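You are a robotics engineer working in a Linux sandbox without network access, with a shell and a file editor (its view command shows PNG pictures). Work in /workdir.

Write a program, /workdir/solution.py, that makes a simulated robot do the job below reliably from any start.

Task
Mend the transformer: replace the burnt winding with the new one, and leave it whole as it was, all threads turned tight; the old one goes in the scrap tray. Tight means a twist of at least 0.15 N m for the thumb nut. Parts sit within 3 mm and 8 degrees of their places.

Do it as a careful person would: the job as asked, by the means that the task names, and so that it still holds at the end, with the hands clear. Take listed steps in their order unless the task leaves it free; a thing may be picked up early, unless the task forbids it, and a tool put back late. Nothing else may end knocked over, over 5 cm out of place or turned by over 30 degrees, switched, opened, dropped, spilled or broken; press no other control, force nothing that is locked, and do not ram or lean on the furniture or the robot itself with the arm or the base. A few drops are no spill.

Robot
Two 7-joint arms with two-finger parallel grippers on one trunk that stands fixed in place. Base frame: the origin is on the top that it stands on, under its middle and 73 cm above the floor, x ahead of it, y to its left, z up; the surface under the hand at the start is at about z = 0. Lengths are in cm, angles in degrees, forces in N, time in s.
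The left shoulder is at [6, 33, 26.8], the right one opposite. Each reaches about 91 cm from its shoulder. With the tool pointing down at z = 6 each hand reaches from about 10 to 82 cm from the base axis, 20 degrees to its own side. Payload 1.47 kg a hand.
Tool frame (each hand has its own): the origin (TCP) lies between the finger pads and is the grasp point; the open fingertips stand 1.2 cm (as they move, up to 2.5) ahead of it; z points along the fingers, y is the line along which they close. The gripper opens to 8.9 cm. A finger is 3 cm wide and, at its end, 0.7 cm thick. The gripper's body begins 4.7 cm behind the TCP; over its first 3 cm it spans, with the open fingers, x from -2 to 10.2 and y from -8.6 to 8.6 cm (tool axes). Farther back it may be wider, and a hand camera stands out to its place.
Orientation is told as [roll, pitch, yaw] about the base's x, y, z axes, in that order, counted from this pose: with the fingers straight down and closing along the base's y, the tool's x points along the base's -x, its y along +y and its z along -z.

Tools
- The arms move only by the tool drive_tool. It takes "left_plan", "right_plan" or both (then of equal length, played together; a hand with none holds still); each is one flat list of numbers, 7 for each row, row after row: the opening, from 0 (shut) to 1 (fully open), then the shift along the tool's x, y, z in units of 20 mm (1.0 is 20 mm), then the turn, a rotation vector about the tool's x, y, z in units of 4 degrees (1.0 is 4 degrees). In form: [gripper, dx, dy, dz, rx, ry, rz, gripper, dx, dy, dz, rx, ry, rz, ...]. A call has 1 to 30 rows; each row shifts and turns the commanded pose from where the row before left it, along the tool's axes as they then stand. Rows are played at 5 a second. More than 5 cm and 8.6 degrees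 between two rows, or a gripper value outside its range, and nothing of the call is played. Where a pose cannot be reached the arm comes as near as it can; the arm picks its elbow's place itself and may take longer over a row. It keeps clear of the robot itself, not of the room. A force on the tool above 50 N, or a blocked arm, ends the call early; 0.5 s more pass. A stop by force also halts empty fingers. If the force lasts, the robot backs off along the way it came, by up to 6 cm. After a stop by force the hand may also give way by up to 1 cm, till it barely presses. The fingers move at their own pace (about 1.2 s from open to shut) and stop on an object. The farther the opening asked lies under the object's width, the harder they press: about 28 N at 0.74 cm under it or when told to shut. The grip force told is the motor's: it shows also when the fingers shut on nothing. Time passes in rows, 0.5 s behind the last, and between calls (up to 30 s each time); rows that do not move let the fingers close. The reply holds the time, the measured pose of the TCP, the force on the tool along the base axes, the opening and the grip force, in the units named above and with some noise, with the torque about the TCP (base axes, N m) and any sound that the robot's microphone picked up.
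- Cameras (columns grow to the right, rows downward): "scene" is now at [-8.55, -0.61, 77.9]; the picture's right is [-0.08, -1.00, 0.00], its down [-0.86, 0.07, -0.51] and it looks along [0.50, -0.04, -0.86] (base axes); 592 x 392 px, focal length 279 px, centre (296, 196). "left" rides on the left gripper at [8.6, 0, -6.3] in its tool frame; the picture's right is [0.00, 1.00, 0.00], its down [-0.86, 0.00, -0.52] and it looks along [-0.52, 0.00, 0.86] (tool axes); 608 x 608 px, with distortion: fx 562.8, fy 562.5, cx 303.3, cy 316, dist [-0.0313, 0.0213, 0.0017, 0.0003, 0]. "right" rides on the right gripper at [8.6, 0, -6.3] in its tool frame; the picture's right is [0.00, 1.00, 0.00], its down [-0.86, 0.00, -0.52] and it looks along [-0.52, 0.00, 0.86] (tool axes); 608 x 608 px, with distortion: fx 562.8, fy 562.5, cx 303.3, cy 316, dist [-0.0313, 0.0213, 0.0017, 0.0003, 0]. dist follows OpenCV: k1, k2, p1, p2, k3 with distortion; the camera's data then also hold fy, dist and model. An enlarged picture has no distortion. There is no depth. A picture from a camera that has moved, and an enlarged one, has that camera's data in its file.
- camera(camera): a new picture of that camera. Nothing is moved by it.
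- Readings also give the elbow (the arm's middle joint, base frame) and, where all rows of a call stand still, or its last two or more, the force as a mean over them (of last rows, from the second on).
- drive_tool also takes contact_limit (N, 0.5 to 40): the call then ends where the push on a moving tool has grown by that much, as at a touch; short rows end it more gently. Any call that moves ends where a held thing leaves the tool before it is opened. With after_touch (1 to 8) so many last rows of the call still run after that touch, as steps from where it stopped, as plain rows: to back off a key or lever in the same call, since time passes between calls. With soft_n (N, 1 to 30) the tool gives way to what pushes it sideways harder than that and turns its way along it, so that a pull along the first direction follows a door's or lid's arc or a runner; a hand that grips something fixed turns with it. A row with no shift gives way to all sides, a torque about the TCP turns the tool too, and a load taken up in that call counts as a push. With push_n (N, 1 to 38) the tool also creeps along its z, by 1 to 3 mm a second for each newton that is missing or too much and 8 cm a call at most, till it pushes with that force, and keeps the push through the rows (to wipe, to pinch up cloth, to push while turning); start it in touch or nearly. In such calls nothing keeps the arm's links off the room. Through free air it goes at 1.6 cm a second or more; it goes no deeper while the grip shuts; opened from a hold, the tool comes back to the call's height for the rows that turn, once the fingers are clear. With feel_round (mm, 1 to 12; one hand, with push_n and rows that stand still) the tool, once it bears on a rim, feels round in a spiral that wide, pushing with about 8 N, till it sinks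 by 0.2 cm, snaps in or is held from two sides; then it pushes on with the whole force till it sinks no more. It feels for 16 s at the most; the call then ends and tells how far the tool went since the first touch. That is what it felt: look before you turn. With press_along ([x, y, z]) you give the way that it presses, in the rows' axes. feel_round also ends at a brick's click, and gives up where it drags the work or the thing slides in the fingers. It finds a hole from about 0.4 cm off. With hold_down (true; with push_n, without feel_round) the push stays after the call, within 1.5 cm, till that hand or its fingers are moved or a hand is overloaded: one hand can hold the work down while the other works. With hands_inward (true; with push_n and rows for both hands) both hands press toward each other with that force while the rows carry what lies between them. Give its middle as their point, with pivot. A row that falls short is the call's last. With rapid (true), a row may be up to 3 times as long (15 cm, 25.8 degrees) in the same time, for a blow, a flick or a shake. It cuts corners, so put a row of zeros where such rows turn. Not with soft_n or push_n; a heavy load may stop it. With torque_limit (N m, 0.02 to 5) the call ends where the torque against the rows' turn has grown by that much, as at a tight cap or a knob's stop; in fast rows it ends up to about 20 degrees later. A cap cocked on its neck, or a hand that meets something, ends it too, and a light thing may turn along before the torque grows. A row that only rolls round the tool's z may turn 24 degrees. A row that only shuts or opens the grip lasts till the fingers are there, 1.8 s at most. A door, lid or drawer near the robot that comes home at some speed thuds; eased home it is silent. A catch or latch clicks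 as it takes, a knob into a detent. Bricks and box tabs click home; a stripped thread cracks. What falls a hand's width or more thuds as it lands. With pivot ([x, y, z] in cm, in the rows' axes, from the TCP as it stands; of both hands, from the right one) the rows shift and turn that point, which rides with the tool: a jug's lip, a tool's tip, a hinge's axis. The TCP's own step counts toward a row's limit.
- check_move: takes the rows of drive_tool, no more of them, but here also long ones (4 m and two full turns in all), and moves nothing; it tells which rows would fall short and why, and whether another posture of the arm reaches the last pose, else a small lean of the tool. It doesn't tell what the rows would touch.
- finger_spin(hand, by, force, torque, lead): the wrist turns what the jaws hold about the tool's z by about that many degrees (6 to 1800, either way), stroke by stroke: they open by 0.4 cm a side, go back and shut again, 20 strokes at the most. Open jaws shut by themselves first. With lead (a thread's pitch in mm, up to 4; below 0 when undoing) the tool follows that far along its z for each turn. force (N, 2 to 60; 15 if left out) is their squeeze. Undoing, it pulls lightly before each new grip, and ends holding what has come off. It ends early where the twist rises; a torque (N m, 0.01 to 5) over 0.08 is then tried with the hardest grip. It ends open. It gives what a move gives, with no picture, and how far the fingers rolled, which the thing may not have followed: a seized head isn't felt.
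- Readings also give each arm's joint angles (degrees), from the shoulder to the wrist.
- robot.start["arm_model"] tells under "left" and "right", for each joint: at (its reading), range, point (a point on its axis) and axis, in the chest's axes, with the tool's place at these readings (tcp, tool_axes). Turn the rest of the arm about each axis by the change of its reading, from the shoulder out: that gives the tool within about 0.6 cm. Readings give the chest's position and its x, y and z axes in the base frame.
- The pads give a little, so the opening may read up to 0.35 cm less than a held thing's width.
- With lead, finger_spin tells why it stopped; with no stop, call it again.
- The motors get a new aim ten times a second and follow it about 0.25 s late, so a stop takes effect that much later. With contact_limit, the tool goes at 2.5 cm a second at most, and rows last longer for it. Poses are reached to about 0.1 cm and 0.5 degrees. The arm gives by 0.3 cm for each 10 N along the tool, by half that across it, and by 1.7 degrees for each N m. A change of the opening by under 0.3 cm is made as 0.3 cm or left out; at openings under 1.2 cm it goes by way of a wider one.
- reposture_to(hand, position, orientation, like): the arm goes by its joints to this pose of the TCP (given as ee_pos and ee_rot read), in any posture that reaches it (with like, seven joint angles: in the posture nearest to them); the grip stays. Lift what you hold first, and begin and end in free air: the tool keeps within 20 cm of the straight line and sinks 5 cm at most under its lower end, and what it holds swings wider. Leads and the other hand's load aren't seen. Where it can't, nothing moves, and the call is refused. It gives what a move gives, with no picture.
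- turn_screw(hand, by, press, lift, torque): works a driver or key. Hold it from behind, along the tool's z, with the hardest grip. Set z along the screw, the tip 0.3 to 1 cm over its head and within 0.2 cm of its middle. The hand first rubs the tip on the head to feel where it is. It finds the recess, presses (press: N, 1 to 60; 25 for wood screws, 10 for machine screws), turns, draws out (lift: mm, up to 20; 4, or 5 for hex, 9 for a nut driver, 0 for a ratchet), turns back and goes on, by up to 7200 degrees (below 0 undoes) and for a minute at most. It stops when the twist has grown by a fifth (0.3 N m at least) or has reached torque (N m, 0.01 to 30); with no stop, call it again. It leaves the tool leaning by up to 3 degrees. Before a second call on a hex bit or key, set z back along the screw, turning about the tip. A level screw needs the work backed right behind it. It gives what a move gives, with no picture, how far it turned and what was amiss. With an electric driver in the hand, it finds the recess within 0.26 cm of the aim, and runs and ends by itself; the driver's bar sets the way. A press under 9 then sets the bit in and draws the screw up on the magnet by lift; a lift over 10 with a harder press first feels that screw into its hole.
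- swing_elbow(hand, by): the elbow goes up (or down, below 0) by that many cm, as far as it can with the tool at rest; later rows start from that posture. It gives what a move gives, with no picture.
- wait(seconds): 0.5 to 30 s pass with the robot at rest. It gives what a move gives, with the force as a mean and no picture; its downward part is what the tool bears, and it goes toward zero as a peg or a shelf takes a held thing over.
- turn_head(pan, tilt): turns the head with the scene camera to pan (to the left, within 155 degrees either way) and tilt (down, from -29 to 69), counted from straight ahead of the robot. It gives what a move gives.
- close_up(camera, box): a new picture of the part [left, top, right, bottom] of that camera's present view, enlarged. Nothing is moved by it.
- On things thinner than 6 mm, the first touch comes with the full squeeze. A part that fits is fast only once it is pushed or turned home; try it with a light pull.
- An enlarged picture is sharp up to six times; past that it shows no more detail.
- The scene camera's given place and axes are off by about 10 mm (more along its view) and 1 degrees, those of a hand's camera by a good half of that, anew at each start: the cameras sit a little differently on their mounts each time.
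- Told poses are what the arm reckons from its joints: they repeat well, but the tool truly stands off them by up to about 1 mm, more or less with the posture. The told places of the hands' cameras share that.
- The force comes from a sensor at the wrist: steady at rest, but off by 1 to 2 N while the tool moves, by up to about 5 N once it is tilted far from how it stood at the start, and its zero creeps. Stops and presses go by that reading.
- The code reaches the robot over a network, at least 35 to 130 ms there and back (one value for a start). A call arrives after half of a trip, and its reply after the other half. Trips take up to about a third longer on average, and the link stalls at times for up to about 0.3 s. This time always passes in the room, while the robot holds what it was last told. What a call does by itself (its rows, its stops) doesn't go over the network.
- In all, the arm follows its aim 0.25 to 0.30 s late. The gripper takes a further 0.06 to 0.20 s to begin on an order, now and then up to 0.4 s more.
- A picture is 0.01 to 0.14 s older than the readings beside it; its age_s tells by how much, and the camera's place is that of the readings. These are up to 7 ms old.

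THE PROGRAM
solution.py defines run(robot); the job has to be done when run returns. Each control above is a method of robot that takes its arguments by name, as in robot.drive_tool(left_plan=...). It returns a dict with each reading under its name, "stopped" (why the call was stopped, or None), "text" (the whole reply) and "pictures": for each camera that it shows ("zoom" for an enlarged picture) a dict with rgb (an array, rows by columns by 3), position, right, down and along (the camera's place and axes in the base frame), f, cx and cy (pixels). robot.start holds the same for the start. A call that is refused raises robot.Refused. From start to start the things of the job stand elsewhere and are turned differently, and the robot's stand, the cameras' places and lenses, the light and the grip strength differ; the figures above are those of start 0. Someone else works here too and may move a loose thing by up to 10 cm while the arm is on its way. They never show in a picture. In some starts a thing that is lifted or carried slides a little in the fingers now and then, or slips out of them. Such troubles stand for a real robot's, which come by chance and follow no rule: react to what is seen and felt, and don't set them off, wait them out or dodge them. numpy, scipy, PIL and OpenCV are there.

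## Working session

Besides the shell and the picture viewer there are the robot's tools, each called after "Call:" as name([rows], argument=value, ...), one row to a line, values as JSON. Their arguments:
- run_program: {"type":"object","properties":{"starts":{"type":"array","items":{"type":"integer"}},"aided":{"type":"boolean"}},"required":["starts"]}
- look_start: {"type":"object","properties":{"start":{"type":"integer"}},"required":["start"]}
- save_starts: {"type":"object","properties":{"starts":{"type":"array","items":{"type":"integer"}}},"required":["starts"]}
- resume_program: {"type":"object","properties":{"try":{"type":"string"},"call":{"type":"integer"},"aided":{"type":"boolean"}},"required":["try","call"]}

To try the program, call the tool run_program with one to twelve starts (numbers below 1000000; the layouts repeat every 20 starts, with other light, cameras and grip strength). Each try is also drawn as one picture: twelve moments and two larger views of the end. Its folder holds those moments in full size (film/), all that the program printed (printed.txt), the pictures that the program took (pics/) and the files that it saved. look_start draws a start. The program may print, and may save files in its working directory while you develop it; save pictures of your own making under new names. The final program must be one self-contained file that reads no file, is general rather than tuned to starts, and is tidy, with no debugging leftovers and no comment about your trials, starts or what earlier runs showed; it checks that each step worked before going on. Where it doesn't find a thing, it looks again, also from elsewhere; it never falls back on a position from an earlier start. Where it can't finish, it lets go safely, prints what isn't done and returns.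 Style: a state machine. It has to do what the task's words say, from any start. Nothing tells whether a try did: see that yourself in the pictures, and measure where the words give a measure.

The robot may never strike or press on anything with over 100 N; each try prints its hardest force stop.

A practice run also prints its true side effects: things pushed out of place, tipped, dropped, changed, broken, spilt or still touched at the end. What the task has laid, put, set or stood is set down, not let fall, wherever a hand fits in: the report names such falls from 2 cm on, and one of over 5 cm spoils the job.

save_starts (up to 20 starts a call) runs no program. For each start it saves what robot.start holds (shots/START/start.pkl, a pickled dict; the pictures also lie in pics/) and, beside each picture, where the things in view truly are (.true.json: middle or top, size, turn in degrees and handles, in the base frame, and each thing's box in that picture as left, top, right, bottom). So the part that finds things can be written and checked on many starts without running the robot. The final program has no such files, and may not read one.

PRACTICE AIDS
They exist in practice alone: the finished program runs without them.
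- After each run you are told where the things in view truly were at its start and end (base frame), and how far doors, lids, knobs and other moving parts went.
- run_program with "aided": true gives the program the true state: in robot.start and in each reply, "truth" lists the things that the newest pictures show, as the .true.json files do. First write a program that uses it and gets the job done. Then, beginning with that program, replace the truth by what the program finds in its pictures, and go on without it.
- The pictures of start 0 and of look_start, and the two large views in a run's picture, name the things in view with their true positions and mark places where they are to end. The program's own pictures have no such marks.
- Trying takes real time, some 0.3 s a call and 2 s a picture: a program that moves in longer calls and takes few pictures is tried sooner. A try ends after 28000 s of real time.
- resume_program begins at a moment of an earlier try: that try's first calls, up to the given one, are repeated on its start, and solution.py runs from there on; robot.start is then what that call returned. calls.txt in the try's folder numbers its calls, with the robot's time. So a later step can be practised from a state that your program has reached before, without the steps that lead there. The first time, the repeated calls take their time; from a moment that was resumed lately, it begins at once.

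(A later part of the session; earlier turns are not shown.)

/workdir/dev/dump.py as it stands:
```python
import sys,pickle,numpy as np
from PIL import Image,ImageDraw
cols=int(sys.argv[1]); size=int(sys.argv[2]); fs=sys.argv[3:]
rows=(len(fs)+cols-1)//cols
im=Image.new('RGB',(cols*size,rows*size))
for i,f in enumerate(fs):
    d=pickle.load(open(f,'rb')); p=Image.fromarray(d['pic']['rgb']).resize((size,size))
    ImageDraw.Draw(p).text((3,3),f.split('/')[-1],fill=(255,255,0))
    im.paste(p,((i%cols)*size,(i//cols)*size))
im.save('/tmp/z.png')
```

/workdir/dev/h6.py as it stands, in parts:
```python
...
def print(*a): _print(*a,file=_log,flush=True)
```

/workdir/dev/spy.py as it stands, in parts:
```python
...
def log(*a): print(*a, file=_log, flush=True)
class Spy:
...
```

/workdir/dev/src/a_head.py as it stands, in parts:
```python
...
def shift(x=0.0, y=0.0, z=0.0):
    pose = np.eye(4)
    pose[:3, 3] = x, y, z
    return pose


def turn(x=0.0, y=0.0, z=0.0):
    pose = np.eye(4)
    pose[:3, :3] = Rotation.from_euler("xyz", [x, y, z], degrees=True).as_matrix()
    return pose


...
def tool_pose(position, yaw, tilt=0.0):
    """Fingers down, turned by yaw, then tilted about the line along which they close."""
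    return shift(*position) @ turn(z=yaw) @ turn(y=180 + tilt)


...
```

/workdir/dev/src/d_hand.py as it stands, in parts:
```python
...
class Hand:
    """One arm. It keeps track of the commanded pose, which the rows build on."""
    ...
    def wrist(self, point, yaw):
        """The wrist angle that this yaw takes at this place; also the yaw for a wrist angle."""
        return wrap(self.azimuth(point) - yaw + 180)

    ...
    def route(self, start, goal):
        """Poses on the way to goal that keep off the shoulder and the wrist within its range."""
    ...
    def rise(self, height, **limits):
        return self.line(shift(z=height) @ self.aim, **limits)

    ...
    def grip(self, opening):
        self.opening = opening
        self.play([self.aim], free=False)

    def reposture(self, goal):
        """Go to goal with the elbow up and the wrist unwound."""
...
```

Call:
run_program(starts=[0,2,13,14], aided=true)

```text
start 0: the program ran to its end; ended at 44 s after 22 calls; force stops 0; side effects: none; picture: runs/019_start0/film.png
truly, at the start (base frame, cm): copper coil middle [15.8, 5.2, 5.1], turned -90.0 degrees; new winding middle [15.6, -15.8, 1.7], turned -136.0 degrees; red insulating collar middle [15.8, 0.8, 6.3], turned -90.0 degrees; upper ferrite core middle [15.8, 3.0, 6.8], turned -90.0 degrees; clamp bar middle [15.8, 3.0, 9.1], turned -90.0 degrees; thumb nut middle [15.8, 9.0, 10.3], turned -90.0 degrees; thumb nut middle [15.8, -3.0, 10.3], turned -90.0 degrees; burnt winding middle [15.8, 0.8, 5.1], turned -90.0 degrees; leaflet middle [38.6, 9.5, 13.3], turned -77.0 degrees; black valve middle [24.8, -58.0, 6.3], turned -105.0 degrees
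truly, at the end (base frame, cm): copper coil middle [15.8, 5.2, 5.1], turned -90.0 degrees; new winding middle [15.6, -15.8, 1.7], turned -136.0 degrees; red insulating collar middle [15.8, 0.8, 6.3], turned -90.0 degrees; clamp bar middle [15.8, 3.0, 9.1], turned -90.0 degrees; thumb nut middle [15.8, 9.0, 10.3], turned -90.0 degrees; thumb nut middle [15.8, -3.0, 10.3], turned -90.0 degrees; burnt winding middle [15.8, 0.8, 5.1], turned -90.0 degrees; scrap top [26.6, -27.9, 0.4], turned -103.0 degrees; transformer frame middle [15.8, 3.0, 5.3], turned -90.0 degrees; leaflet middle [38.6, 9.5, 13.3], turned -77.0 degrees; scrap tray middle [26.6, -27.9, 1.3], turned -103.0 degrees

start 2: the program ran to its end; ended at 42 s after 22 calls; force stops 0; side effects: none; picture: runs/019_start2/film.png
truly, at the start (base frame, cm): copper coil middle [30.8, 20.2, 5.1], turned -90.0 degrees; new winding middle [36.3, 2.3, 1.7], turned 156.0 degrees; red insulating collar middle [30.8, 15.8, 6.3], turned -90.0 degrees; upper ferrite core middle [30.8, 18.0, 6.8], turned -90.0 degrees; clamp bar middle [30.8, 18.0, 9.1], turned -90.0 degrees; thumb nut middle [30.8, 24.0, 10.3], turned -90.0 degrees; thumb nut middle [30.8, 12.0, 10.3], turned -90.0 degrees; burnt winding middle [30.8, 15.8, 5.1], turned -90.0 degrees; scrap top [19.5, -13.0, 0.4], turned -78.0 degrees; leaflet middle [55.0, 27.5, 13.3], turned -84.0 degrees; transformer frame middle [30.8, 18.0, 5.3], turned -90.0 degrees; scrap tray middle [19.5, -13.0, 1.3], turned -78.0 degrees
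truly, at the end (base frame, cm): copper coil middle [30.8, 20.2, 5.1], turned -90.0 degrees; new winding middle [36.3, 2.3, 1.7], turned 156.0 degrees; red insulating collar middle [30.8, 15.8, 6.3], turned -90.0 degrees; upper ferrite core middle [30.8, 18.0, 6.8], turned -90.0 degrees; clamp bar middle [30.8, 18.0, 9.1], turned -90.0 degrees; thumb nut middle [30.8, 24.0, 10.3], turned -90.0 degrees; thumb nut middle [30.8, 12.0, 10.3], turned -90.0 degrees; burnt winding middle [30.8, 15.8, 5.1], turned -90.0 degrees; scrap top [19.5, -13.0, 0.4], turned -78.0 degrees; transformer frame middle [30.8, 18.0, 5.3], turned -90.0 degrees; leaflet middle [55.0, 27.5, 13.3], turned -84.0 degrees; scrap tray middle [19.5, -13.0, 1.3], turned -78.0 degrees

start 13: the program ran to its end; ended at 44 s after 22 calls; force stops 0; side effects: none; picture: runs/019_start13/film.png
truly, at the start (base frame, cm): copper coil middle [25.8, -4.8, 5.1], turned -90.0 degrees; new winding middle [28.4, 11.2, 1.7], turned -39.0 degrees; red insulating collar middle [25.8, -9.2, 6.3], turned -90.0 degrees; upper ferrite core middle [25.8, -7.0, 6.8], turned -90.0 degrees; clamp bar middle [25.8, -7.0, 9.1], turned -90.0 degrees; thumb nut middle [25.8, -1.0, 10.3], turned -90.0 degrees; thumb nut middle [25.8, -13.0, 10.3], turned -90.0 degrees; burnt winding middle [25.8, -9.2, 5.1], turned -90.0 degrees; scrap top [21.4, -30.7, 0.4], turned -99.0 degrees; leaflet middle [47.8, 1.9, 13.3], turned -83.0 degrees; green valve middle [31.6, -62.0, 5.4], turned -45.0 degrees; transformer frame middle [25.8, -7.0, 5.3], turned -90.0 degrees; white top cap middle [25.8, -55.0, 0.9], turned 90.0 degrees; red valve middle [25.0, -62.0, 4.6], turned -130.0 degrees; scrap tray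 middle [21.4, -30.7, 1.3], turned -99.0 degrees; valve stand middle [28.3, -65.0, 1.2], turned -90.0 degrees
truly, at the end (base frame, cm): copper coil middle [25.8, -4.8, 5.1], turned -90.0 degrees; new winding middle [28.4, 11.2, 1.7], turned -39.0 degrees; red insulating collar middle [25.8, -9.2, 6.3], turned -90.0 degrees; upper ferrite core middle [25.8, -7.0, 6.8], turned -90.0 degrees; clamp bar middle [25.8, -7.0, 9.1], turned -90.0 degrees; thumb nut middle [25.8, -1.0, 10.3], turned -90.0 degrees; thumb nut middle [25.8, -13.0, 10.3], turned -90.0 degrees; burnt winding middle [25.8, -9.2, 5.1], turned -90.0 degrees; scrap top [21.4, -30.7, 0.4], turned -99.0 degrees; transformer frame middle [25.8, -7.0, 5.3], turned -90.0 degrees; leaflet middle [47.8, 1.9, 13.3], turned -83.0 degrees; scrap tray middle [21.4, -30.7, 1.3], turned -99.0 degrees

start 14: the program crashed; ended at 26 s after 15 calls; force stops 0; side effects: none; picture: runs/019_start14/film.png
truly, at the start (base frame, cm): copper coil middle [20.8, 20.2, 5.1], turned -90.0 degrees; new winding middle [6.5, 11.6, 1.7], turned 142.0 degrees; red insulating collar middle [20.8, 15.8, 6.3], turned -90.0 degrees; upper ferrite core middle [20.8, 18.0, 6.8], turned -90.0 degrees; clamp bar middle [20.8, 18.0, 9.1], turned -90.0 degrees; thumb nut middle [20.8, 24.0, 10.3], turned -90.0 degrees; thumb nut middle [20.8, 12.0, 10.3], turned -90.0 degrees; burnt winding middle [20.8, 15.8, 5.1], turned -90.0 degrees; scrap top [19.2, -15.8, 0.4], turned -97.0 degrees; leaflet middle [46.8, 17.7, 13.3], turned -83.0 degrees; transformer frame middle [20.8, 18.0, 5.3], turned -90.0 degrees
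truly, at the end (base frame, cm): copper coil middle [20.8, 20.2, 5.1], turned -90.0 degrees; new winding middle [6.5, 11.6, 1.7], turned 142.0 degrees; red insulating collar middle [20.8, 15.8, 6.3], turned -90.0 degrees; upper ferrite core middle [20.8, 18.0, 6.8], turned -90.0 degrees; clamp bar middle [20.8, 18.0, 9.1], turned -90.0 degrees; thumb nut middle [20.8, 24.0, 10.3], turned -90.0 degrees; thumb nut middle [20.8, 12.0, 10.3], turned -90.0 degrees; burnt winding middle [20.8, 15.8, 5.1], turned -90.0 degrees; scrap top [19.2, -15.8, 0.4], turned -97.0 degrees; transformer frame middle [20.8, 18.0, 5.3], turned -90.0 degrees; leaflet middle [46.8, 17.7, 13.3], turned -83.0 degrees; scrap tray middle [19.2, -15.8, 1.3], turned -97.0 degrees
Traceback (most recent call last):
  File "solution.py", line 250, in run
    g=tool_pose(c+[0,0,z],yaw)@shift(x=-back); h.play(h.route(h.aim,g)+[g]); pic('cal')
                                               ~~~~~~^^^^^^^^^^^^^^^^^^^^^^
  File "solution.py", line 171, in play
    raise Setback("the arm fell short")
<run_path>.Setback: the arm fell short
```

```bash
cd /workdir; ls runs | tail -4; for r in $(ls -d runs/* | tail -4); do cut -c1-330 $r/log.txt | grep -v camera; done
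```

```text
019_start0
019_start13
019_start14
019_start2
1 D {left: 1} t=0.8 p=[48.1,9.98,36.93] r=[0.0,0.0,-0.1] F=[0.1,0.3,-0.5] M=[-0.05,0.03,0.01] w=8.88 g=0.0 J=[24,1,4,93,0,86,-151] 
2 D {right: 1} t=1.6 p=[43.4,-33.05,37.03] r=[-0.1,-0.1,0.0] F=[-0.1,0.0,-0.2] M=[-0.02,-0.01,0.0] w=8.88 g=0.1 J=[-98,-60,51,109,46,111,134] 
3 reposture_to {hand: left, position: [24.0, 52.0, 38.0], orientation: [0.0, -1.2722218725854067e-14, -134.99999999999997], like: [-46.548157698977974, -20.0, 0.0, 100.0, 0.0, 90.0, -1.5481576989780024]} t=5.6 p=[23.98,52.02,38.0] r=[-0.1,0.3,-134.9] F=[0.2,-0.1,-0.1] M=[0.02,0.02,0.0] w=8.88 g=0.2 J=[-26,-42,-12,126,-8,95,9] 
4 reposture_to {hand: right, position: [26.0, -16.0, 36.0], orientation: [0.0, 11.999999999999991, -89.99999999999999], like: [40.36453657309736, -20.0, 0.0, 100.0, 0.0, 90.0, -49.635463426902675]} t=10.5 p=[26.03,-16.01,36.01] r=[-0.2,11.9,-90.2] F=[0.0,0.2,0.3] M=[-0.04,0.0,0.0] w=8.88 g=0.0 J=[6,-50,14,135,22,91,-73] 
5 D {right: 2} t=11.5 p=[25.93,-16.0,36.02] r=[0.3,11.8,-89.6] F=[0.1,0.1,0.3] M=[-0.03,0.0,0.0] w=8.88 g=0.1 J=[6,-50,14,135,22,91,-74] 
7 D {right: 10} t=14.3 p=[24.06,14.03,36.11] r=[0.0,12.2,-90.0] F=[-0.1,0.0,0.3] M=[-0.01,-0.02,0.0] w=8.88 g=0.1 J=[0,-10,62,103,15,72,-32] 
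9 D {right: 17} t=18.5 p=[32.03,11.99,35.98] r=[-0.2,8.3,-179.8] F=[0.2,-0.3,0.4] M=[0.04,0.04,0.01] w=8.88 g=0.0 J=[-48,-22,96,90,15,82,48] 
11 D {right: 10} t=21.3 p=[33.83,-15.98,36.0] r=[-0.1,7.7,179.8] F=[0.2,0.1,0.4] M=[-0.02,0.04,-0.01] w=8.88 g=0.1 J=[-8,-41,28,128,16,83,14] 
13 D {right: 26} t=27.3 p=[21.97,-3.0,35.97] r=[-0.1,5.0,-10.1] F=[0.1,0.0,-0.1] M=[0.0,0.01,0.0] w=8.88 g=0.0 J=[42,-26,13,119,10,89,-117] 
15 D {right: 6} t=29.3 p=[16.78,2.68,21.95] r=[-0.2,-0.1,-19.8] F=[0.2,-0.3,0.1] M=[0.04,0.03,0.0] w=8.88 g=0.1 J=[42,-20,29,136,11,62,-96] 
17 D {right: 26} t=35.3 p=[14.79,2.96,21.97] r=[0.0,-0.1,-179.9] F=[0.2,0.0,-0.2] M=[0.01,0.02,0.01] w=8.88 g=0.0 J=[12,-35,55,136,30,69,50] 
19 D {right: 11} t=38.3 p=[15.25,3.82,21.99] r=[-0.3,0.1,125.1] F=[0.3,-0.1,0.1] M=[0.01,0.04,0.01] w=8.88 g=0.1 J=[0,-44,62,133,39,75,98] 
21 D {right: 26} t=44.3 p=[15.78,0.05,20.1] r=[0.1,-0.1,-90.2] F=[0.0,0.0,-0.1] M=[0.0,0.0,0.0] w=8.88 g=0.1 J=[34,-28,36,143,18,62,-32] 
real 15.636746644973755
1 D {left: 2} t=1.1 p=[46.25,-0.39,36.93] r=[0.0,0.0,0.0] F=[-0.1,0.1,0.0] M=[-0.01,-0.02,0.0] w=8.88 g=0.0 J=[31,10,10,82,-2,88,-139] 
2 D {right: 1} t=1.9 p=[39.71,-42.36,37.07] r=[-0.2,-0.1,0.1] F=[-0.1,-0.4,0.0] M=[0.06,-0.01,-0.01] w=8.88 g=0.0 J=[-61,-31,33,116,16,90,148] 
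3 reposture_to {hand: left, position: [24.0, 52.0, 38.0], orientation: [0.0, -1.2722218725854067e-14, -134.99999999999997], like: [-46.548157698977974, -20.0, 0.0, 100.0, 0.0, 90.0, -1.5481576989780024]} t=5.6 p=[23.99,51.99,38.0] r=[0.0,0.0,-134.9] F=[-0.1,-0.2,0.0] M=[0.04,-0.01,0.0] w=8.88 g=0.1 J=[-26,-42,-12,126,-8,95,9] 
4 reposture_to {hand: right, position: [26.0, -16.0, 36.0], orientation: [0.0, 11.999999999999991, -89.99999999999999], like: [40.36453657309736, -20.0, 0.0, 100.0, 0.0, 90.0, -49.635463426902675]} t=10.7 p=[25.99,-16.04,36.04] r=[0.0,11.8,-89.9] F=[-0.3,-0.1,-0.2] M=[0.02,-0.04,-0.01] w=8.88 g=0.0 J=[7,-50,13,135,21,91,-73] 
5 D {right: 2} t=11.7 p=[26.05,-15.93,35.93] r=[0.2,12.2,-89.9] F=[0.1,-0.5,0.0] M=[0.06,0.0,0.0] w=8.88 g=0.0 J=[7,-50,13,135,22,90,-73] 
7 D {right: 10} t=14.4 p=[24.1,14.06,36.12] r=[0.1,12.1,-89.8] F=[-0.7,-0.3,0.1] M=[0.05,-0.1,-0.03] w=8.88 g=0.1 J=[-1,-10,63,103,15,72,-32] 
9 D {right: 17} t=18.5 p=[32.01,11.99,35.95] r=[-0.2,8.0,179.8] F=[-0.2,0.0,0.1] M=[-0.01,-0.03,0.0] w=8.88 g=0.1 J=[-48,-22,96,90,16,82,48] 
11 D {right: 10} t=21.1 p=[33.94,-16.05,35.99] r=[0.1,7.7,-179.8] F=[-0.4,0.2,0.1] M=[-0.03,-0.06,0.0] w=8.88 g=0.0 J=[-9,-41,28,127,16,83,13] 
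13 D {right: 26} t=27.0 p=[22.04,-3.01,35.98] r=[0.1,5.1,-10.2] F=[-0.6,-0.1,0.4] M=[0.02,-0.09,0.0] w=8.88 g=0.0 J=[40,-26,14,119,11,88,-118] 
15 D {right: 6} t=28.9 p=[26.82,-7.4,21.99] r=[-0.1,0.0,-20.0] F=[0.1,-0.1,0.2] M=[0.01,0.01,0.01] w=8.88 g=0.1 J=[36,-28,13,144,7,64,-115] 
17 D {right: 26} t=34.7 p=[24.85,-7.02,22.01] r=[0.0,0.0,179.9] F=[-0.3,-0.3,0.2] M=[0.05,-0.05,0.0] w=8.88 g=0.0 J=[4,-41,43,144,28,71,29] 
19 D {right: 11} t=37.6 p=[25.17,-6.14,21.98] r=[0.1,0.1,125.0] F=[-0.5,-0.3,0.1] M=[0.04,-0.07,0.0] w=8.88 g=0.2 J=[-9,-48,52,141,37,76,76] 
21 D {right: 26} t=43.5 p=[25.78,-9.97,20.05] r=[0.0,0.0,-90.2] F=[-0.1,-0.3,0.1] M=[0.05,0.0,0.0] w=8.88 g=0.0 J=[23,-35,24,150,15,63,-54] 
real 15.011744976043701
1 D {left: 3} t=1.2 p=[40.85,49.31,37.01] r=[0.1,0.0,0.0] F=[-0.3,0.0,0.1] M=[0.0,-0.04,0.0] w=8.89 g=0.1 J=[-68,-22,34,111,12,88,143] 
2 D {right: 1} t=2.1 p=[46.09,4.32,36.96] r=[0.0,0.0,0.0] F=[-0.1,0.2,0.6] M=[-0.03,0.0,0.0] w=8.89 g=0.0 J=[37,16,8,74,-2,91,-136] 
3 reposture_to {hand: left, position: [24.0, 52.0, 38.0], orientation: [0.0, -1.2722218725854067e-14, -134.99999999999997], like: [-46.548157698977974, -20.0, 0.0, 100.0, 0.0, 90.0, -1.5481576989780024]} t=5.5 p=[24.02,52.01,37.96] r=[0.0,-0.2,-135.0] F=[-0.1,0.2,-0.1] M=[-0.03,-0.02,-0.01] w=8.89 g=0.1 J=[-27,-42,-12,126,-8,95,
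4 reposture_to {hand: right, position: [26.0, -16.0, 36.0], orientation: [0.0, 11.999999999999991, -89.99999999999999], like: [40.36453657309736, -20.0, 0.0, 100.0, 0.0, 90.0, -49.635463426902675]} t=7.7 p=[26.0,-16.02,35.95] r=[0.0,11.9,-90.0] F=[-0.3,-0.1,0.6] M=[-0.01,-0.01,-0.01] w=8.89 g=0.0 J=[7,-50,14,135,22,91,-73] 
5 D {right: 2} t=8.7 p=[26.01,-16.01,36.0] r=[0.0,11.9,-89.9] F=[-0.2,0.0,0.3] M=[-0.01,-0.01,-0.01] w=8.89 g=0.1 J=[7,-50,14,135,22,91,-73] 
7 D {right: 10} t=11.4 p=[23.97,14.05,36.1] r=[0.0,12.1,-89.9] F=[-0.3,0.0,0.3] M=[0.0,-0.03,-0.01] w=8.89 g=0.0 J=[-1,-10,63,103,15,72,-32] 
9 D {right: 17} t=15.5 p=[32.05,12.01,36.05] r=[-0.3,7.9,179.8] F=[-0.4,0.1,0.1] M=[-0.01,-0.05,0.0] w=8.89 g=0.0 J=[-49,-21,97,90,15,82,48] 
11 D {right: 10} t=18.2 p=[33.97,-16.04,36.05] r=[-0.1,8.2,-179.9] F=[-0.5,0.5,0.2] M=[-0.08,-0.05,-0.01] w=8.89 g=0.0 J=[-8,-42,28,128,16,82,14] 
13 D {right: 26} t=24.0 p=[22.06,-3.02,36.06] r=[-0.3,5.1,-10.3] F=[0.2,0.1,-0.2] M=[0.0,0.04,0.0] w=8.89 g=0.0 J=[42,-25,12,118,10,89,-117] 
15 D {right: 9} t=26.1 p=[21.75,16.66,22.7] r=[-0.3,0.2,-19.1] F=[-0.1,0.2,0.2] M=[-0.03,-0.02,-0.02] w=8.89 g=0.0 J=[47,11,27,105,-5,66,-85] right hand out of reach, approached as far as the arm can: row 7 (row 7: the arm would meet the other arm; short by 1.0 cm and 1.0 degrees)
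1 D {left: 2} t=1.1 p=[39.78,34.68,37.05] r=[0.0,-0.1,0.1] F=[0.0,0.1,0.1] M=[-0.02,0.0,0.0] w=8.89 g=0.0 J=[73,-49,-45,116,-33,101,-147] 
2 D {right: 2} t=2.1 p=[46.18,2.32,37.05] r=[-0.1,0.0,0.1] F=[-0.3,-0.3,0.0] M=[0.04,-0.05,-0.01] w=8.89 g=0.0 J=[34,13,9,78,-2,90,-137] 
3 reposture_to {hand: left, position: [24.0, 52.0, 38.0], orientation: [0.0, -1.2722218725854067e-14, -134.99999999999997], like: [-46.548157698977974, -20.0, 0.0, 100.0, 0.0, 90.0, -1.5481576989780024]} t=6.0 p=[24.02,51.96,38.01] r=[0.0,0.1,-134.9] F=[-0.2,0.1,-0.2] M=[-0.01,-0.03,0.0] w=8.89 g=0.0 J=[-26,-42,-12,126,-8,95,10]
4 reposture_to {hand: right, position: [26.0, -16.0, 36.0], orientation: [0.0, 11.999999999999991, -89.99999999999999], like: [40.36453657309736, -20.0, 0.0, 100.0, 0.0, 90.0, -49.635463426902675]} t=8.0 p=[26.02,-16.02,35.96] r=[0.2,11.9,-90.1] F=[-0.9,0.5,0.0] M=[-0.06,-0.14,-0.02] w=8.89 g=0.1 J=[7,-50,14,135,22,90,-73] 
5 D {right: 2} t=9.0 p=[26.02,-15.98,36.08] r=[-0.3,12.0,-90.1] F=[-0.9,0.3,0.0] M=[-0.04,-0.14,-0.02] w=8.89 g=0.0 J=[7,-50,13,135,22,91,-73] 
7 D {right: 10} t=11.7 p=[23.86,14.05,36.05] r=[0.1,12.0,-89.8] F=[-1.1,0.1,0.2] M=[-0.02,-0.17,-0.02] w=8.89 g=0.2 J=[1,-10,61,103,15,71,-31] 
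9 D {right: 17} t=15.8 p=[31.96,12.01,35.97] r=[-0.2,8.1,-180.0] F=[-0.2,-0.1,-0.4] M=[0.01,-0.04,0.02] w=8.89 g=0.0 J=[-48,-22,95,90,17,82,47] 
11 D {right: 10} t=18.5 p=[33.98,-16.0,36.02] r=[0.0,7.9,-179.7] F=[-0.3,-0.2,-0.6] M=[0.02,-0.06,0.01] w=8.89 g=0.1 J=[-9,-42,28,127,17,83,13] 
13 D {right: 26} t=24.4 p=[22.07,-2.97,36.1] r=[-0.1,5.3,-10.3] F=[-0.4,-0.4,0.1] M=[0.05,-0.07,-0.01] w=8.89 g=0.0 J=[40,-26,14,118,11,89,-118] 
15 D {right: 9} t=26.9 p=[31.75,17.71,22.0] r=[0.1,0.1,-19.8] F=[-0.4,0.0,0.0] M=[0.01,-0.07,0.0] w=8.89 g=0.1 J=[44,21,22,93,-8,68,-92] 
17 D {right: 26} t=32.8 p=[29.77,18.04,22.09] r=[0.1,0.1,-179.8] F=[-0.3,-0.5,-0.1] M=[0.09,-0.05,0.0] w=8.89 g=0.1 J=[61,18,5,95,-2,67,66] 
19 D {right: 11} t=35.7 p=[30.29,18.78,22.02] r=[0.1,-0.2,124.7] F=[-0.5,-0.4,-0.2] M=[0.06,-0.07,0.0] w=8.89 g=0.3 J=[66,20,-1,92,1,68,120] 
21 D {right: 26} t=41.6 p=[30.79,15.04,20.15] r=[-0.1,0.1,-89.9] F=[-0.3,-0.2,0.1] M=[0.03,-0.05,0.01] w=8.89 g=0.1 J=[51,15,13,103,-4,62,-25] 
real 15.458454608917236
```

```bash
cd /workdir; python3 - <<'E'
import json,glob
for s in range(20):
    th={}
    for f in glob.glob(f'shots/{s}/pics/*.true.json'):
        for t in json.load(open(f))['things']: th[t['name']]=t
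    g=lambda n:(th[n].get('centre') or th[n].get('top'))[:2]+[th[n]['yaw']] if n in th else None
    print(s,'frame',g('transformer frame') or g('clamp bar'),'new',g('new winding'),'tray',g('scrap tray'),'leaf',g('leaflet'))
E
python3 dev/dump.py 5 400 runs/019_start0/v00[1-5]* runs/019_start2/v00[1-5]* runs/019_start13/v00[1-5]* runs/019_start14/v00[1-5]*
```

```text
0 frame [15.8, 3.0, -90.0] new [15.6, -15.8, -136.0] tray None leaf [38.6, 9.5, -77.0]
1 frame [30.8, 3.0, -90.0] new [26.9, 16.8, 74.0] tray [29.0, -17.7, 170.0] leaf [55.4, -5.5, -89.0]
2 frame [30.8, 18.0, -90.0] new [36.3, 2.3, 156.0] tray [19.5, -13.0, -78.0] leaf [55.0, 27.5, -84.0]
3 frame [30.8, 8.0, -90.0] new [38.4, -9.3, -91.0] tray [14.7, -1.9, -169.0] leaf [56.0, 19.8, -105.0]
4 frame [30.8, 3.0, -90.0] new [11.7, -2.1, 9.0] tray [37.0, -15.1, -113.0] leaf [58.6, -4.4, -94.0]
5 frame [30.8, 8.0, -90.0] new [19.2, 11.0, -75.0] tray [23.4, -13.1, 94.0] leaf [54.4, 21.1, -108.0]
6 frame [25.8, 13.0, -90.0] new [19.4, -5.6, 9.0] tray [23.2, -16.6, -79.0] leaf [49.4, 12.3, -78.0]
7 frame [15.8, -7.0, -90.0] new [-0.7, -15.0, 103.0] tray [24.0, -38.7, -90.0] leaf [40.0, 5.5, -80.0]
8 frame [30.8, 8.0, -90.0] new [12.9, -1.8, -132.0] tray [33.8, -15.6, -120.0] leaf [60.5, 9.2, -87.0]
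9 frame [30.8, -2.0, -90.0] new [29.9, -20.3, 72.0] tray [33.1, -31.6, -86.0] leaf [55.6, -6.9, -102.0]
10 frame [25.8, 3.0, -90.0] new [10.6, -11.9, 85.0] tray [28.3, -16.6, -102.0] leaf [52.3, 1.5, -79.0]
11 frame [30.8, 8.0, -90.0] new [28.0, -10.9, -21.0] tray [13.7, -9.5, -145.0] leaf [55.5, 15.1, -86.0]
12 frame [25.8, 8.0, -90.0] new [19.5, -6.1, 135.0] tray [19.1, -18.8, -83.0] leaf [54.8, -1.0, -88.0]
13 frame [25.8, -7.0, -90.0] new [28.4, 11.2, -39.0] tray [21.4, -30.7, -99.0] leaf [47.8, 1.9, -83.0]
14 frame [20.8, 18.0, -90.0] new [6.5, 11.6, 142.0] tray None leaf [46.8, 17.7, -83.0]
15 frame [25.8, 3.0, -90.0] new [11.3, -16.0, 111.0] tray [27.1, -21.2, -52.0] leaf [49.3, -2.2, -90.0]
16 frame [30.8, -7.0, -90.0] new [37.1, -23.1, 86.0] tray [19.5, -27.1, -19.0] leaf [56.8, 1.9, -87.0]
17 frame [20.8, -2.0, -90.0] new [4.7, -13.1, -177.0] tray [25.9, -23.5, 163.0] leaf [47.8, 7.7, -78.0]
18 frame [25.8, 13.0, -90.0] new [29.6, -4.3, 67.0] tray [29.0, -20.7, -81.0] leaf [45.4, 12.4, -92.0]
19 frame [20.8, 3.0, -90.0] new [25.3, -15.1, -50.0] tray None leaf [44.7, -1.3, -87.0]
```

View /tmp/z.png

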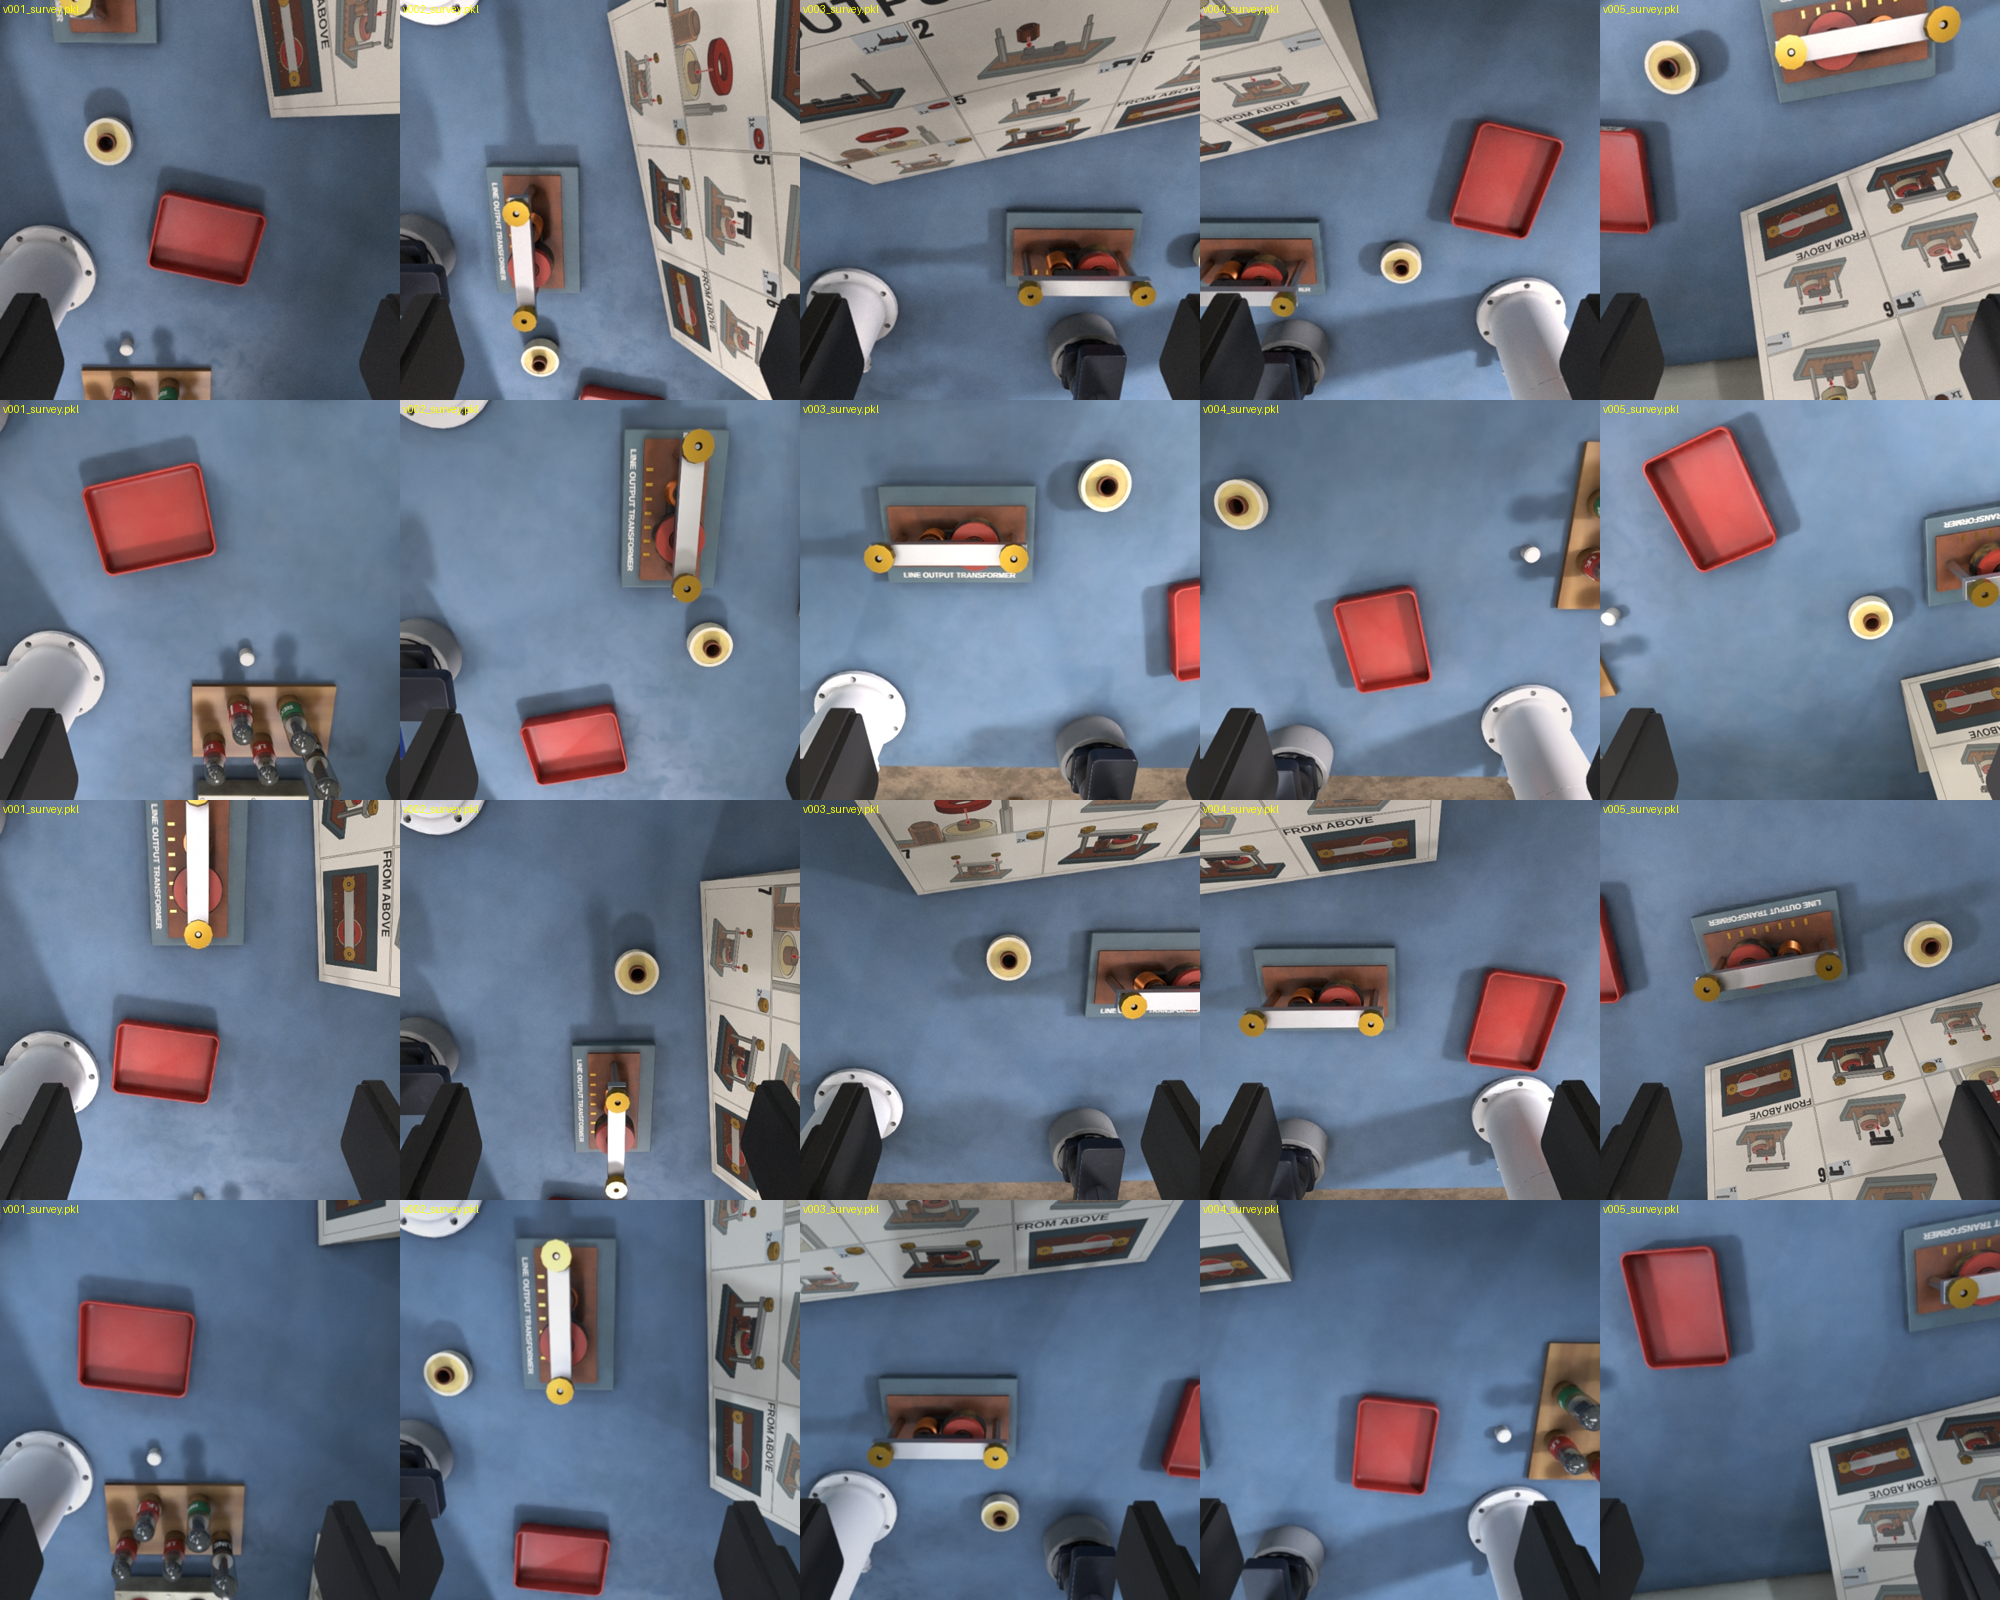

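```bash
cd /workdir; cat > dev/e11.py <<'E'
def run(robot):
    robot=Spy(robot); t0=time.time()
    h=Hand(robot,'right'); l=Hand(robot,'left')
    for a in (l,h):
        if a.aim[2,3]<37: a.rise(37-a.aim[2,3])
    l.reposture(tool_pose([24,52,38],-135))
    h.reposture(tool_pose([24,8,30],-110))
    def pic(tag): robot.tag=tag; return robot.camera(camera='right')
    h.opening=3.8; h.grip(3.8)
    def ranges(p):
        out=[]
        g=tool_pose(p,h.wrist(p,0))
        way=h.route(h.aim,shift(z=8)@g)[::2]+[shift(z=8)@g,g]
        for sgn in (1,-1):
            rows=way+[g@turn(z=sgn*10*k) for k in range(1,15)]
            t=robot.robot.check_move(**h.rows(rows))['text']
            log('   ',p,sgn,len(way),t[:330].replace('\n',' | '))
    for park,yaw in (([24,52,38],-135),([20,68,38],-110),([6,72,40],-90),([-8,66,40],-70)):
        l.reposture(tool_pose(park,yaw))
        for p in ([20.8,24,12.3],[15.8,24,12.3],[25.8,24,12.3]): ranges(p)
    robot.tag='left'; robot.camera(camera='left'); robot.tag='scene'
    for p in ([15.8,-3,12.3],[15.8,9,12.3],[15.8,-13,12.3],[6.5,11.6,3],[11.7,-2.1,3],[-0.7,-15,3],[4.7,-13.1,3],[10.6,-11.9,3],[19.5,-27.1,3.4],[14.7,-1.9,3.4],[24,-38.7,3.4]): ranges(p)
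    log('real',time.time()-t0)
E
cat dev/src/a_head.py dev/src/d_hand.py dev/spy.py dev/e11.py > solution.py
```

```text
(no output)
```

Call:
run_program(starts=[14], aided=true)

```text
start 14: the program ran to its end; ended at 20 s after 56 calls; force stops 0; side effects: none; picture: runs/020_start14/film.png
truly, at the start (base frame, cm): copper coil middle [20.8, 20.2, 5.1], turned -90.0 degrees; new winding middle [6.5, 11.6, 1.7], turned 142.0 degrees; red insulating collar middle [20.8, 15.8, 6.3], turned -90.0 degrees; upper ferrite core middle [20.8, 18.0, 6.8], turned -90.0 degrees; clamp bar middle [20.8, 18.0, 9.1], turned -90.0 degrees; thumb nut middle [20.8, 24.0, 10.3], turned -90.0 degrees; thumb nut middle [20.8, 12.0, 10.3], turned -90.0 degrees; burnt winding middle [20.8, 15.8, 5.1], turned -90.0 degrees; scrap top [19.2, -15.8, 0.4], turned -97.0 degrees; leaflet middle [46.8, 17.7, 13.3], turned -83.0 degrees; transformer frame middle [20.8, 18.0, 5.3], turned -90.0 degrees
truly, at the end (base frame, cm): copper coil middle [20.8, 20.2, 5.1], turned -90.0 degrees; new winding middle [6.5, 11.6, 1.7], turned 142.0 degrees; red insulating collar middle [20.8, 15.8, 6.3], turned -90.0 degrees; upper ferrite core middle [20.8, 18.0, 6.8], turned -90.0 degrees; clamp bar middle [20.8, 18.0, 9.1], turned -90.0 degrees; thumb nut middle [20.8, 24.0, 10.3], turned -90.0 degrees; thumb nut middle [20.8, 12.0, 10.3], turned -90.0 degrees; burnt winding middle [20.8, 15.8, 5.1], turned -90.0 degrees; scrap top [19.2, -15.8, 0.4], turned -97.0 degrees; transformer frame middle [20.8, 18.0, 5.3], turned -90.0 degrees; leaflet middle [46.8, 17.7, 13.3], turned -83.0 degrees; scrap tray middle [19.2, -15.8, 1.3], turned -97.0 degrees
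```

```bash
cd /workdir; for r in $(ls -d runs/* | tail -1); do sed 's/{hand.*} //' $r/log.txt | cut -c1-300 | grep -v camera; done
```

```text
1 D {left: 3} t=1.2 p=[40.85,49.31,37.01] r=[0.1,0.0,0.0] F=[-0.3,0.0,0.1] M=[0.0,-0.04,0.0] w=8.89 g=0.1 J=[-68,-22,34,111,12,88,143] 
2 D {right: 1} t=2.1 p=[46.09,4.32,36.96] r=[0.0,0.0,0.0] F=[-0.1,0.2,0.6] M=[-0.03,0.0,0.0] w=8.89 g=0.0 J=[37,16,8,74,-2,91,-136] 
3 reposture_to t=5.5 p=[24.02,52.01,37.96] r=[0.0,-0.2,-135.0] F=[-0.1,0.2,-0.1] M=[-0.03,-0.02,-0.01] w=8.89 g=0.1 J=[-27,-42,-12,126,-8,95,9] 
4 reposture_to t=8.8 p=[24.0,7.97,30.02] r=[0.3,0.0,-110.1] F=[0.1,0.2,0.1] M=[-0.03,0.02,0.0] w=8.89 g=0.0 J=[63,-6,4,112,0,74,-4] 
5 D {right: 1} t=10.8 p=[24.0,7.96,29.99] r=[0.2,-0.1,-110.1] F=[0.1,0.1,0.3] M=[-0.01,0.03,0.0] w=3.74 g=0.1 J=[63,-6,4,112,0,74,-4] 
6 reposture_to t=11.6 p=[24.03,52.01,37.98] r=[0.0,-0.2,-134.9] F=[-0.2,0.2,-0.1] M=[-0.03,-0.03,-0.01] w=8.89 g=0.0 J=[-27,-42,-12,126,-8,95,9] 
    [20.8, 24, 12.3] 1 5 right hand would fall short: row 3, 4, 5, 6, 7, 8, 9, 10, 11, 12, 13, 14, 15, 16, 17, 18, 19 (row 3: the arm would meet the other arm; short by 1.7 cm and 0.0 degrees; another posture of the arm reaches the last pose)
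    [20.8, 24, 12.3] -1 5 right hand would fall short: row 3, 4, 5, 6, 7, 8, 9, 10, 11, 12, 13, 14, 15, 16, 17, 18, 19 (row 3: the arm would meet the other arm; short by 1.7 cm and 0.0 degrees; another posture of the arm reaches the last pose)
    [15.8, 24, 12.3] 1 6 right hand would fall short: row 3, 4, 5, 6, 7, 8, 9, 10, 11, 12, 13, 14, 15, 16, 17, 18, 19, 20 (row 3: the arm would meet the other arm; short by 3.8 cm and 2.0 degrees; no clear posture reaches the last pose from here; it does with the tool turned by [-15.0, 26.0, 0.0] de
    [15.8, 24, 12.3] -1 6 right hand would fall short: row 3, 4, 5, 6, 7, 8, 9, 10, 11, 12, 13, 14, 15, 16, 17, 18, 19, 20 (row 3: the arm would meet the other arm; short by 3.8 cm and 2.0 degrees; no clear posture reaches the last pose from here; it does with the tool turned by [2.0, 30.0, 0.0] deg
    [25.8, 24, 12.3] 1 5 every row is in reach
    [25.8, 24, 12.3] -1 5 every row is in reach
7 reposture_to t=13.8 p=[19.97,68.05,37.96] r=[0.1,-0.1,-110.0] F=[-0.3,0.0,0.0] M=[0.02,-0.03,0.0] w=8.89 g=0.0 J=[-70,-19,1,111,0,88,1] 
    [20.8, 24, 12.3] 1 5 right hand would fall short: row 3, 4, 5, 6, 7, 8, 9, 10, 11, 12, 13, 14, 15, 16, 17, 18, 19 (row 3: the arm would meet the other arm; short by 2.0 cm and 0.0 degrees; no clear posture reaches the last pose from here; it does with the tool turned by [-6.0, 14.0, 0.0] degrees
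    [20.8, 24, 12.3] -1 5 right hand would fall short: row 3, 4, 5, 6, 7, 8, 9, 10, 11, 12, 13, 14, 15, 16, 17, 18, 19 (row 3: the arm would meet the other arm; short by 2.0 cm and 0.0 degrees; no clear posture reaches the last pose from here; it does with the tool turned by [-9.0, 12.0, 0.0] degree
    [15.8, 24, 12.3] 1 6 right hand would fall short: row 3, 4, 5, 6, 7, 8, 9, 10, 11, 12, 13, 14, 15, 16, 17, 18, 19, 20 (row 3: the arm would meet the other arm; short by 3.4 cm and 2.0 degrees; no clear posture reaches the last pose from here; it does with the tool turned by [8.0, 29.0, 0.0] degr
    [15.8, 24, 12.3] -1 6 right hand would fall short: row 3, 4, 5, 6, 7, 8, 9, 10, 11, 12, 13, 14, 15, 16, 17, 18, 19, 20 (row 3: the arm would meet the other arm; short by 3.4 cm and 2.0 degrees; no clear posture reaches the last pose from here; it does with the tool turned by [2.0, 30.0, 0.0] deg
    [25.8, 24, 12.3] 1 5 every row is in reach
    [25.8, 24, 12.3] -1 5 every row is in reach
8 reposture_to t=16.1 p=[6.11,71.95,40.0] r=[0.0,0.0,-89.9] F=[-0.1,0.2,-0.1] M=[-0.03,-0.01,0.0] w=8.89 g=0.2 J=[-87,-16,-3,105,-1,91,1] 
    [20.8, 24, 12.3] 1 5 right hand would fall short: row 3, 4, 5, 6, 7, 8, 9, 10, 11, 12, 13, 14, 15, 16, 17, 18, 19 (row 3: the arm would meet the other arm; short by 0.9 cm and 0.0 degrees; no clear posture reaches the last pose from here; it does with the tool turned by [-6.0, 14.0, 0.0] degrees
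    [20.8, 24, 12.3] -1 5 right hand would fall short: row 3, 4, 5, 6, 7, 8, 9, 10, 11, 12, 13, 14, 15, 16, 17, 18, 19 (row 3: the arm would meet the other arm; short by 0.9 cm and 0.0 degrees; no clear posture reaches the last pose from here; it does with the tool turned by [-9.0, 12.0, 0.0] degree
    [15.8, 24, 12.3] 1 6 right hand would fall short: row 3, 4, 5, 6, 7, 8, 9, 10, 11, 12, 13, 14, 15, 16, 17, 18, 19, 20 (row 3: the arm would meet the other arm; short by 3.7 cm and 2.0 degrees; no clear posture reaches the last pose from here; it does with the tool turned by [13.0, 8.0, 0.0] degr
    [15.8, 24, 12.3] -1 6 right hand would fall short: row 3, 4, 5, 6, 7, 8, 9, 10, 11, 12, 13, 14, 15, 16, 17, 18, 19, 20 (row 3: the arm would meet the other arm; short by 3.7 cm and 2.0 degrees; no clear posture reaches the last pose from here; it does with the tool turned by [1.0, 15.0, 0.0] deg
    [25.8, 24, 12.3] 1 5 every row is in reach
    [25.8, 24, 12.3] -1 5 every row is in reach
9 reposture_to t=17.9 p=[-7.95,65.92,39.97] r=[0.0,-0.1,-69.9] F=[0.0,0.4,0.1] M=[-0.06,0.01,0.0] w=8.89 g=0.0 J=[-109,-22,-3,110,-1,92,-2] 
    [20.8, 24, 12.3] 1 5 right hand would fall short: row 3, 4, 5, 6, 7, 8, 9, 10, 11, 12, 13, 14, 15, 16, 17, 18, 19 (row 3: the arm would meet the other arm; short by 0.4 cm and 0.0 degrees; no clear posture reaches the last pose from here; it does with the tool turned by [-6.0, 14.0, 0.0] degrees
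    [20.8, 24, 12.3] -1 5 right hand would fall short: row 3, 4, 5, 6, 7, 8, 9, 10, 11, 12, 13, 14, 15, 16, 17, 18, 19 (row 3: the arm would meet the other arm; short by 0.4 cm and 0.0 degrees; no clear posture reaches the last pose from here; it does with the tool turned by [-9.0, 12.0, 0.0] degree
    [15.8, 24, 12.3] 1 6 right hand would fall short: row 3, 4, 5, 6, 7, 8, 9, 10, 11, 12, 13, 14, 15, 16, 17, 18, 19, 20 (row 3: the arm would meet the other arm; short by 2.6 cm and 1.0 degrees; no clear posture reaches the last pose from here; it does with the tool turned by [4.0, 15.0, 0.0] degr
    [15.8, 24, 12.3] -1 6 right hand would fall short: row 3, 4, 5, 6, 7, 8, 9, 10, 11, 12, 13, 14, 15, 16, 17, 18, 19, 20 (row 3: the arm would meet the other arm; short by 2.6 cm and 1.0 degrees; no clear posture reaches the last pose from here; it does with the tool turned by [1.0, 15.0, 0.0] deg
    [25.8, 24, 12.3] 1 5 every row is in reach
    [25.8, 24, 12.3] -1 5 every row is in reach
    [15.8, -3, 12.3] 1 5 every row is in reach
    [15.8, -3, 12.3] -1 5 every row is in reach
    [15.8, 9, 12.3] 1 4 every row is in reach
    [15.8, 9, 12.3] -1 4 every row is in reach
    [15.8, -13, 12.3] 1 6 every row is in reach
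    [15.8, -13, 12.3] -1 6 every row is in reach
    [6.5, 11.6, 3] 1 6 every row is in reach
    [6.5, 11.6, 3] -1 6 every row is in reach
    [11.7, -2.1, 3] 1 6 every row is in reach
    [11.7, -2.1, 3] -1 6 right hand would fall short: row 14, 15, 16, 17, 18, 19, 20 (row 14: the arm would meet the robot's body; short by 0.0 cm and 7.0 degrees; another posture of the arm reaches the last pose)
    [-0.7, -15, 3] 1 8 every row is in reach
    [-0.7, -15, 3] -1 8 every row is in reach
    [4.7, -13.1, 3] 1 8 every row is in reach
    [4.7, -13.1, 3] -1 8 every row is in reach
    [10.6, -11.9, 3] 1 7 every row is in reach
    [10.6, -11.9, 3] -1 7 every row is in reach
    [19.5, -27.1, 3.4] 1 8 right hand would fall short: row 8, 9, 10, 11, 12, 13, 14, 15, 16, 17, 18, 19, 20, 21, 22 (row 8: joint 2, 4 at its end (1 is at the shoulder); short by 5.1 cm and 0.0 degrees; another posture of the arm reaches the last pose)
    [19.5, -27.1, 3.4] -1 8 right hand would fall short: row 8, 9, 10, 11, 12, 13, 14, 15, 16, 17, 18, 19, 20, 21, 22 (row 8: joint 2, 4 at its end (1 is at the shoulder); short by 5.1 cm and 0.0 degrees; another posture of the arm reaches the last pose)
    [14.7, -1.9, 3.4] 1 6 every row is in reach
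    [14.7, -1.9, 3.4] -1 6 every row is in reach
    [24, -38.7, 3.4] 1 11 every row is in reach
    [24, -38.7, 3.4] -1 11 every row is in reach
real 23.571852922439575
```

```bash
cd /workdir; cat > dev/e11.py <<'E'
import re
def run(robot):
    robot=Spy(robot); t0=time.time()
    h=Hand(robot,'right'); l=Hand(robot,'left')
    for a in (l,h):
        if a.aim[2,3]<37: a.rise(37-a.aim[2,3])
    l.reposture(tool_pose([24,52,38],-135))
    h.reposture(tool_pose([28,20,24],-110))
    h.opening=3.8; h.grip(3.8)
    def limit(z,w):
        P=lambda x:tool_pose([x,24,z],h.wrist([x,24],w))
        p=[28,20,24]
        way=[tool_pose(p,h.wrist(p,w/2)),tool_pose(p,h.wrist(p,w)),P(27)]
        rows=way+[P(27-k) for k in range(1,16)]
        t=robot.robot.check_move(**h.rows(rows))['text']
        m=re.search(r'short: row (\d+)',t)
        return 27-(int(m.group(1))-3) if m else 0
    for park,like in (([20,68,38],[-70,-19,0,111,0,88,0]),([20,78,38],[-175,0,105,90,0,88,0]),([20,78,38],[-140,0,70,90,0,88,0]),([20,78,38],[100,0,-170,90,0,88,0]),([20,78,38],[60,0,-130,90,0,88,0]),([20,78,38],[10,0,-80,90,0,88,0]),([6,88,38],[-90,20,0,70,0,88,0])):
        try: l.reading=robot.reposture_to(hand='left',position=park,orientation=[0,0,-110],like=like)
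        except robot.Refused: continue
        for z in (12.3,18): log('   z',z,[limit(z,w) for w in (-140,-90,-45,0,45,90,140)])
    robot.tag='left'; robot.camera(camera='left'); robot.tag='scene'
    log('real',time.time()-t0)
E
cat dev/src/a_head.py dev/src/d_hand.py dev/spy.py dev/e11.py > solution.py
```

```text
(no output)
```

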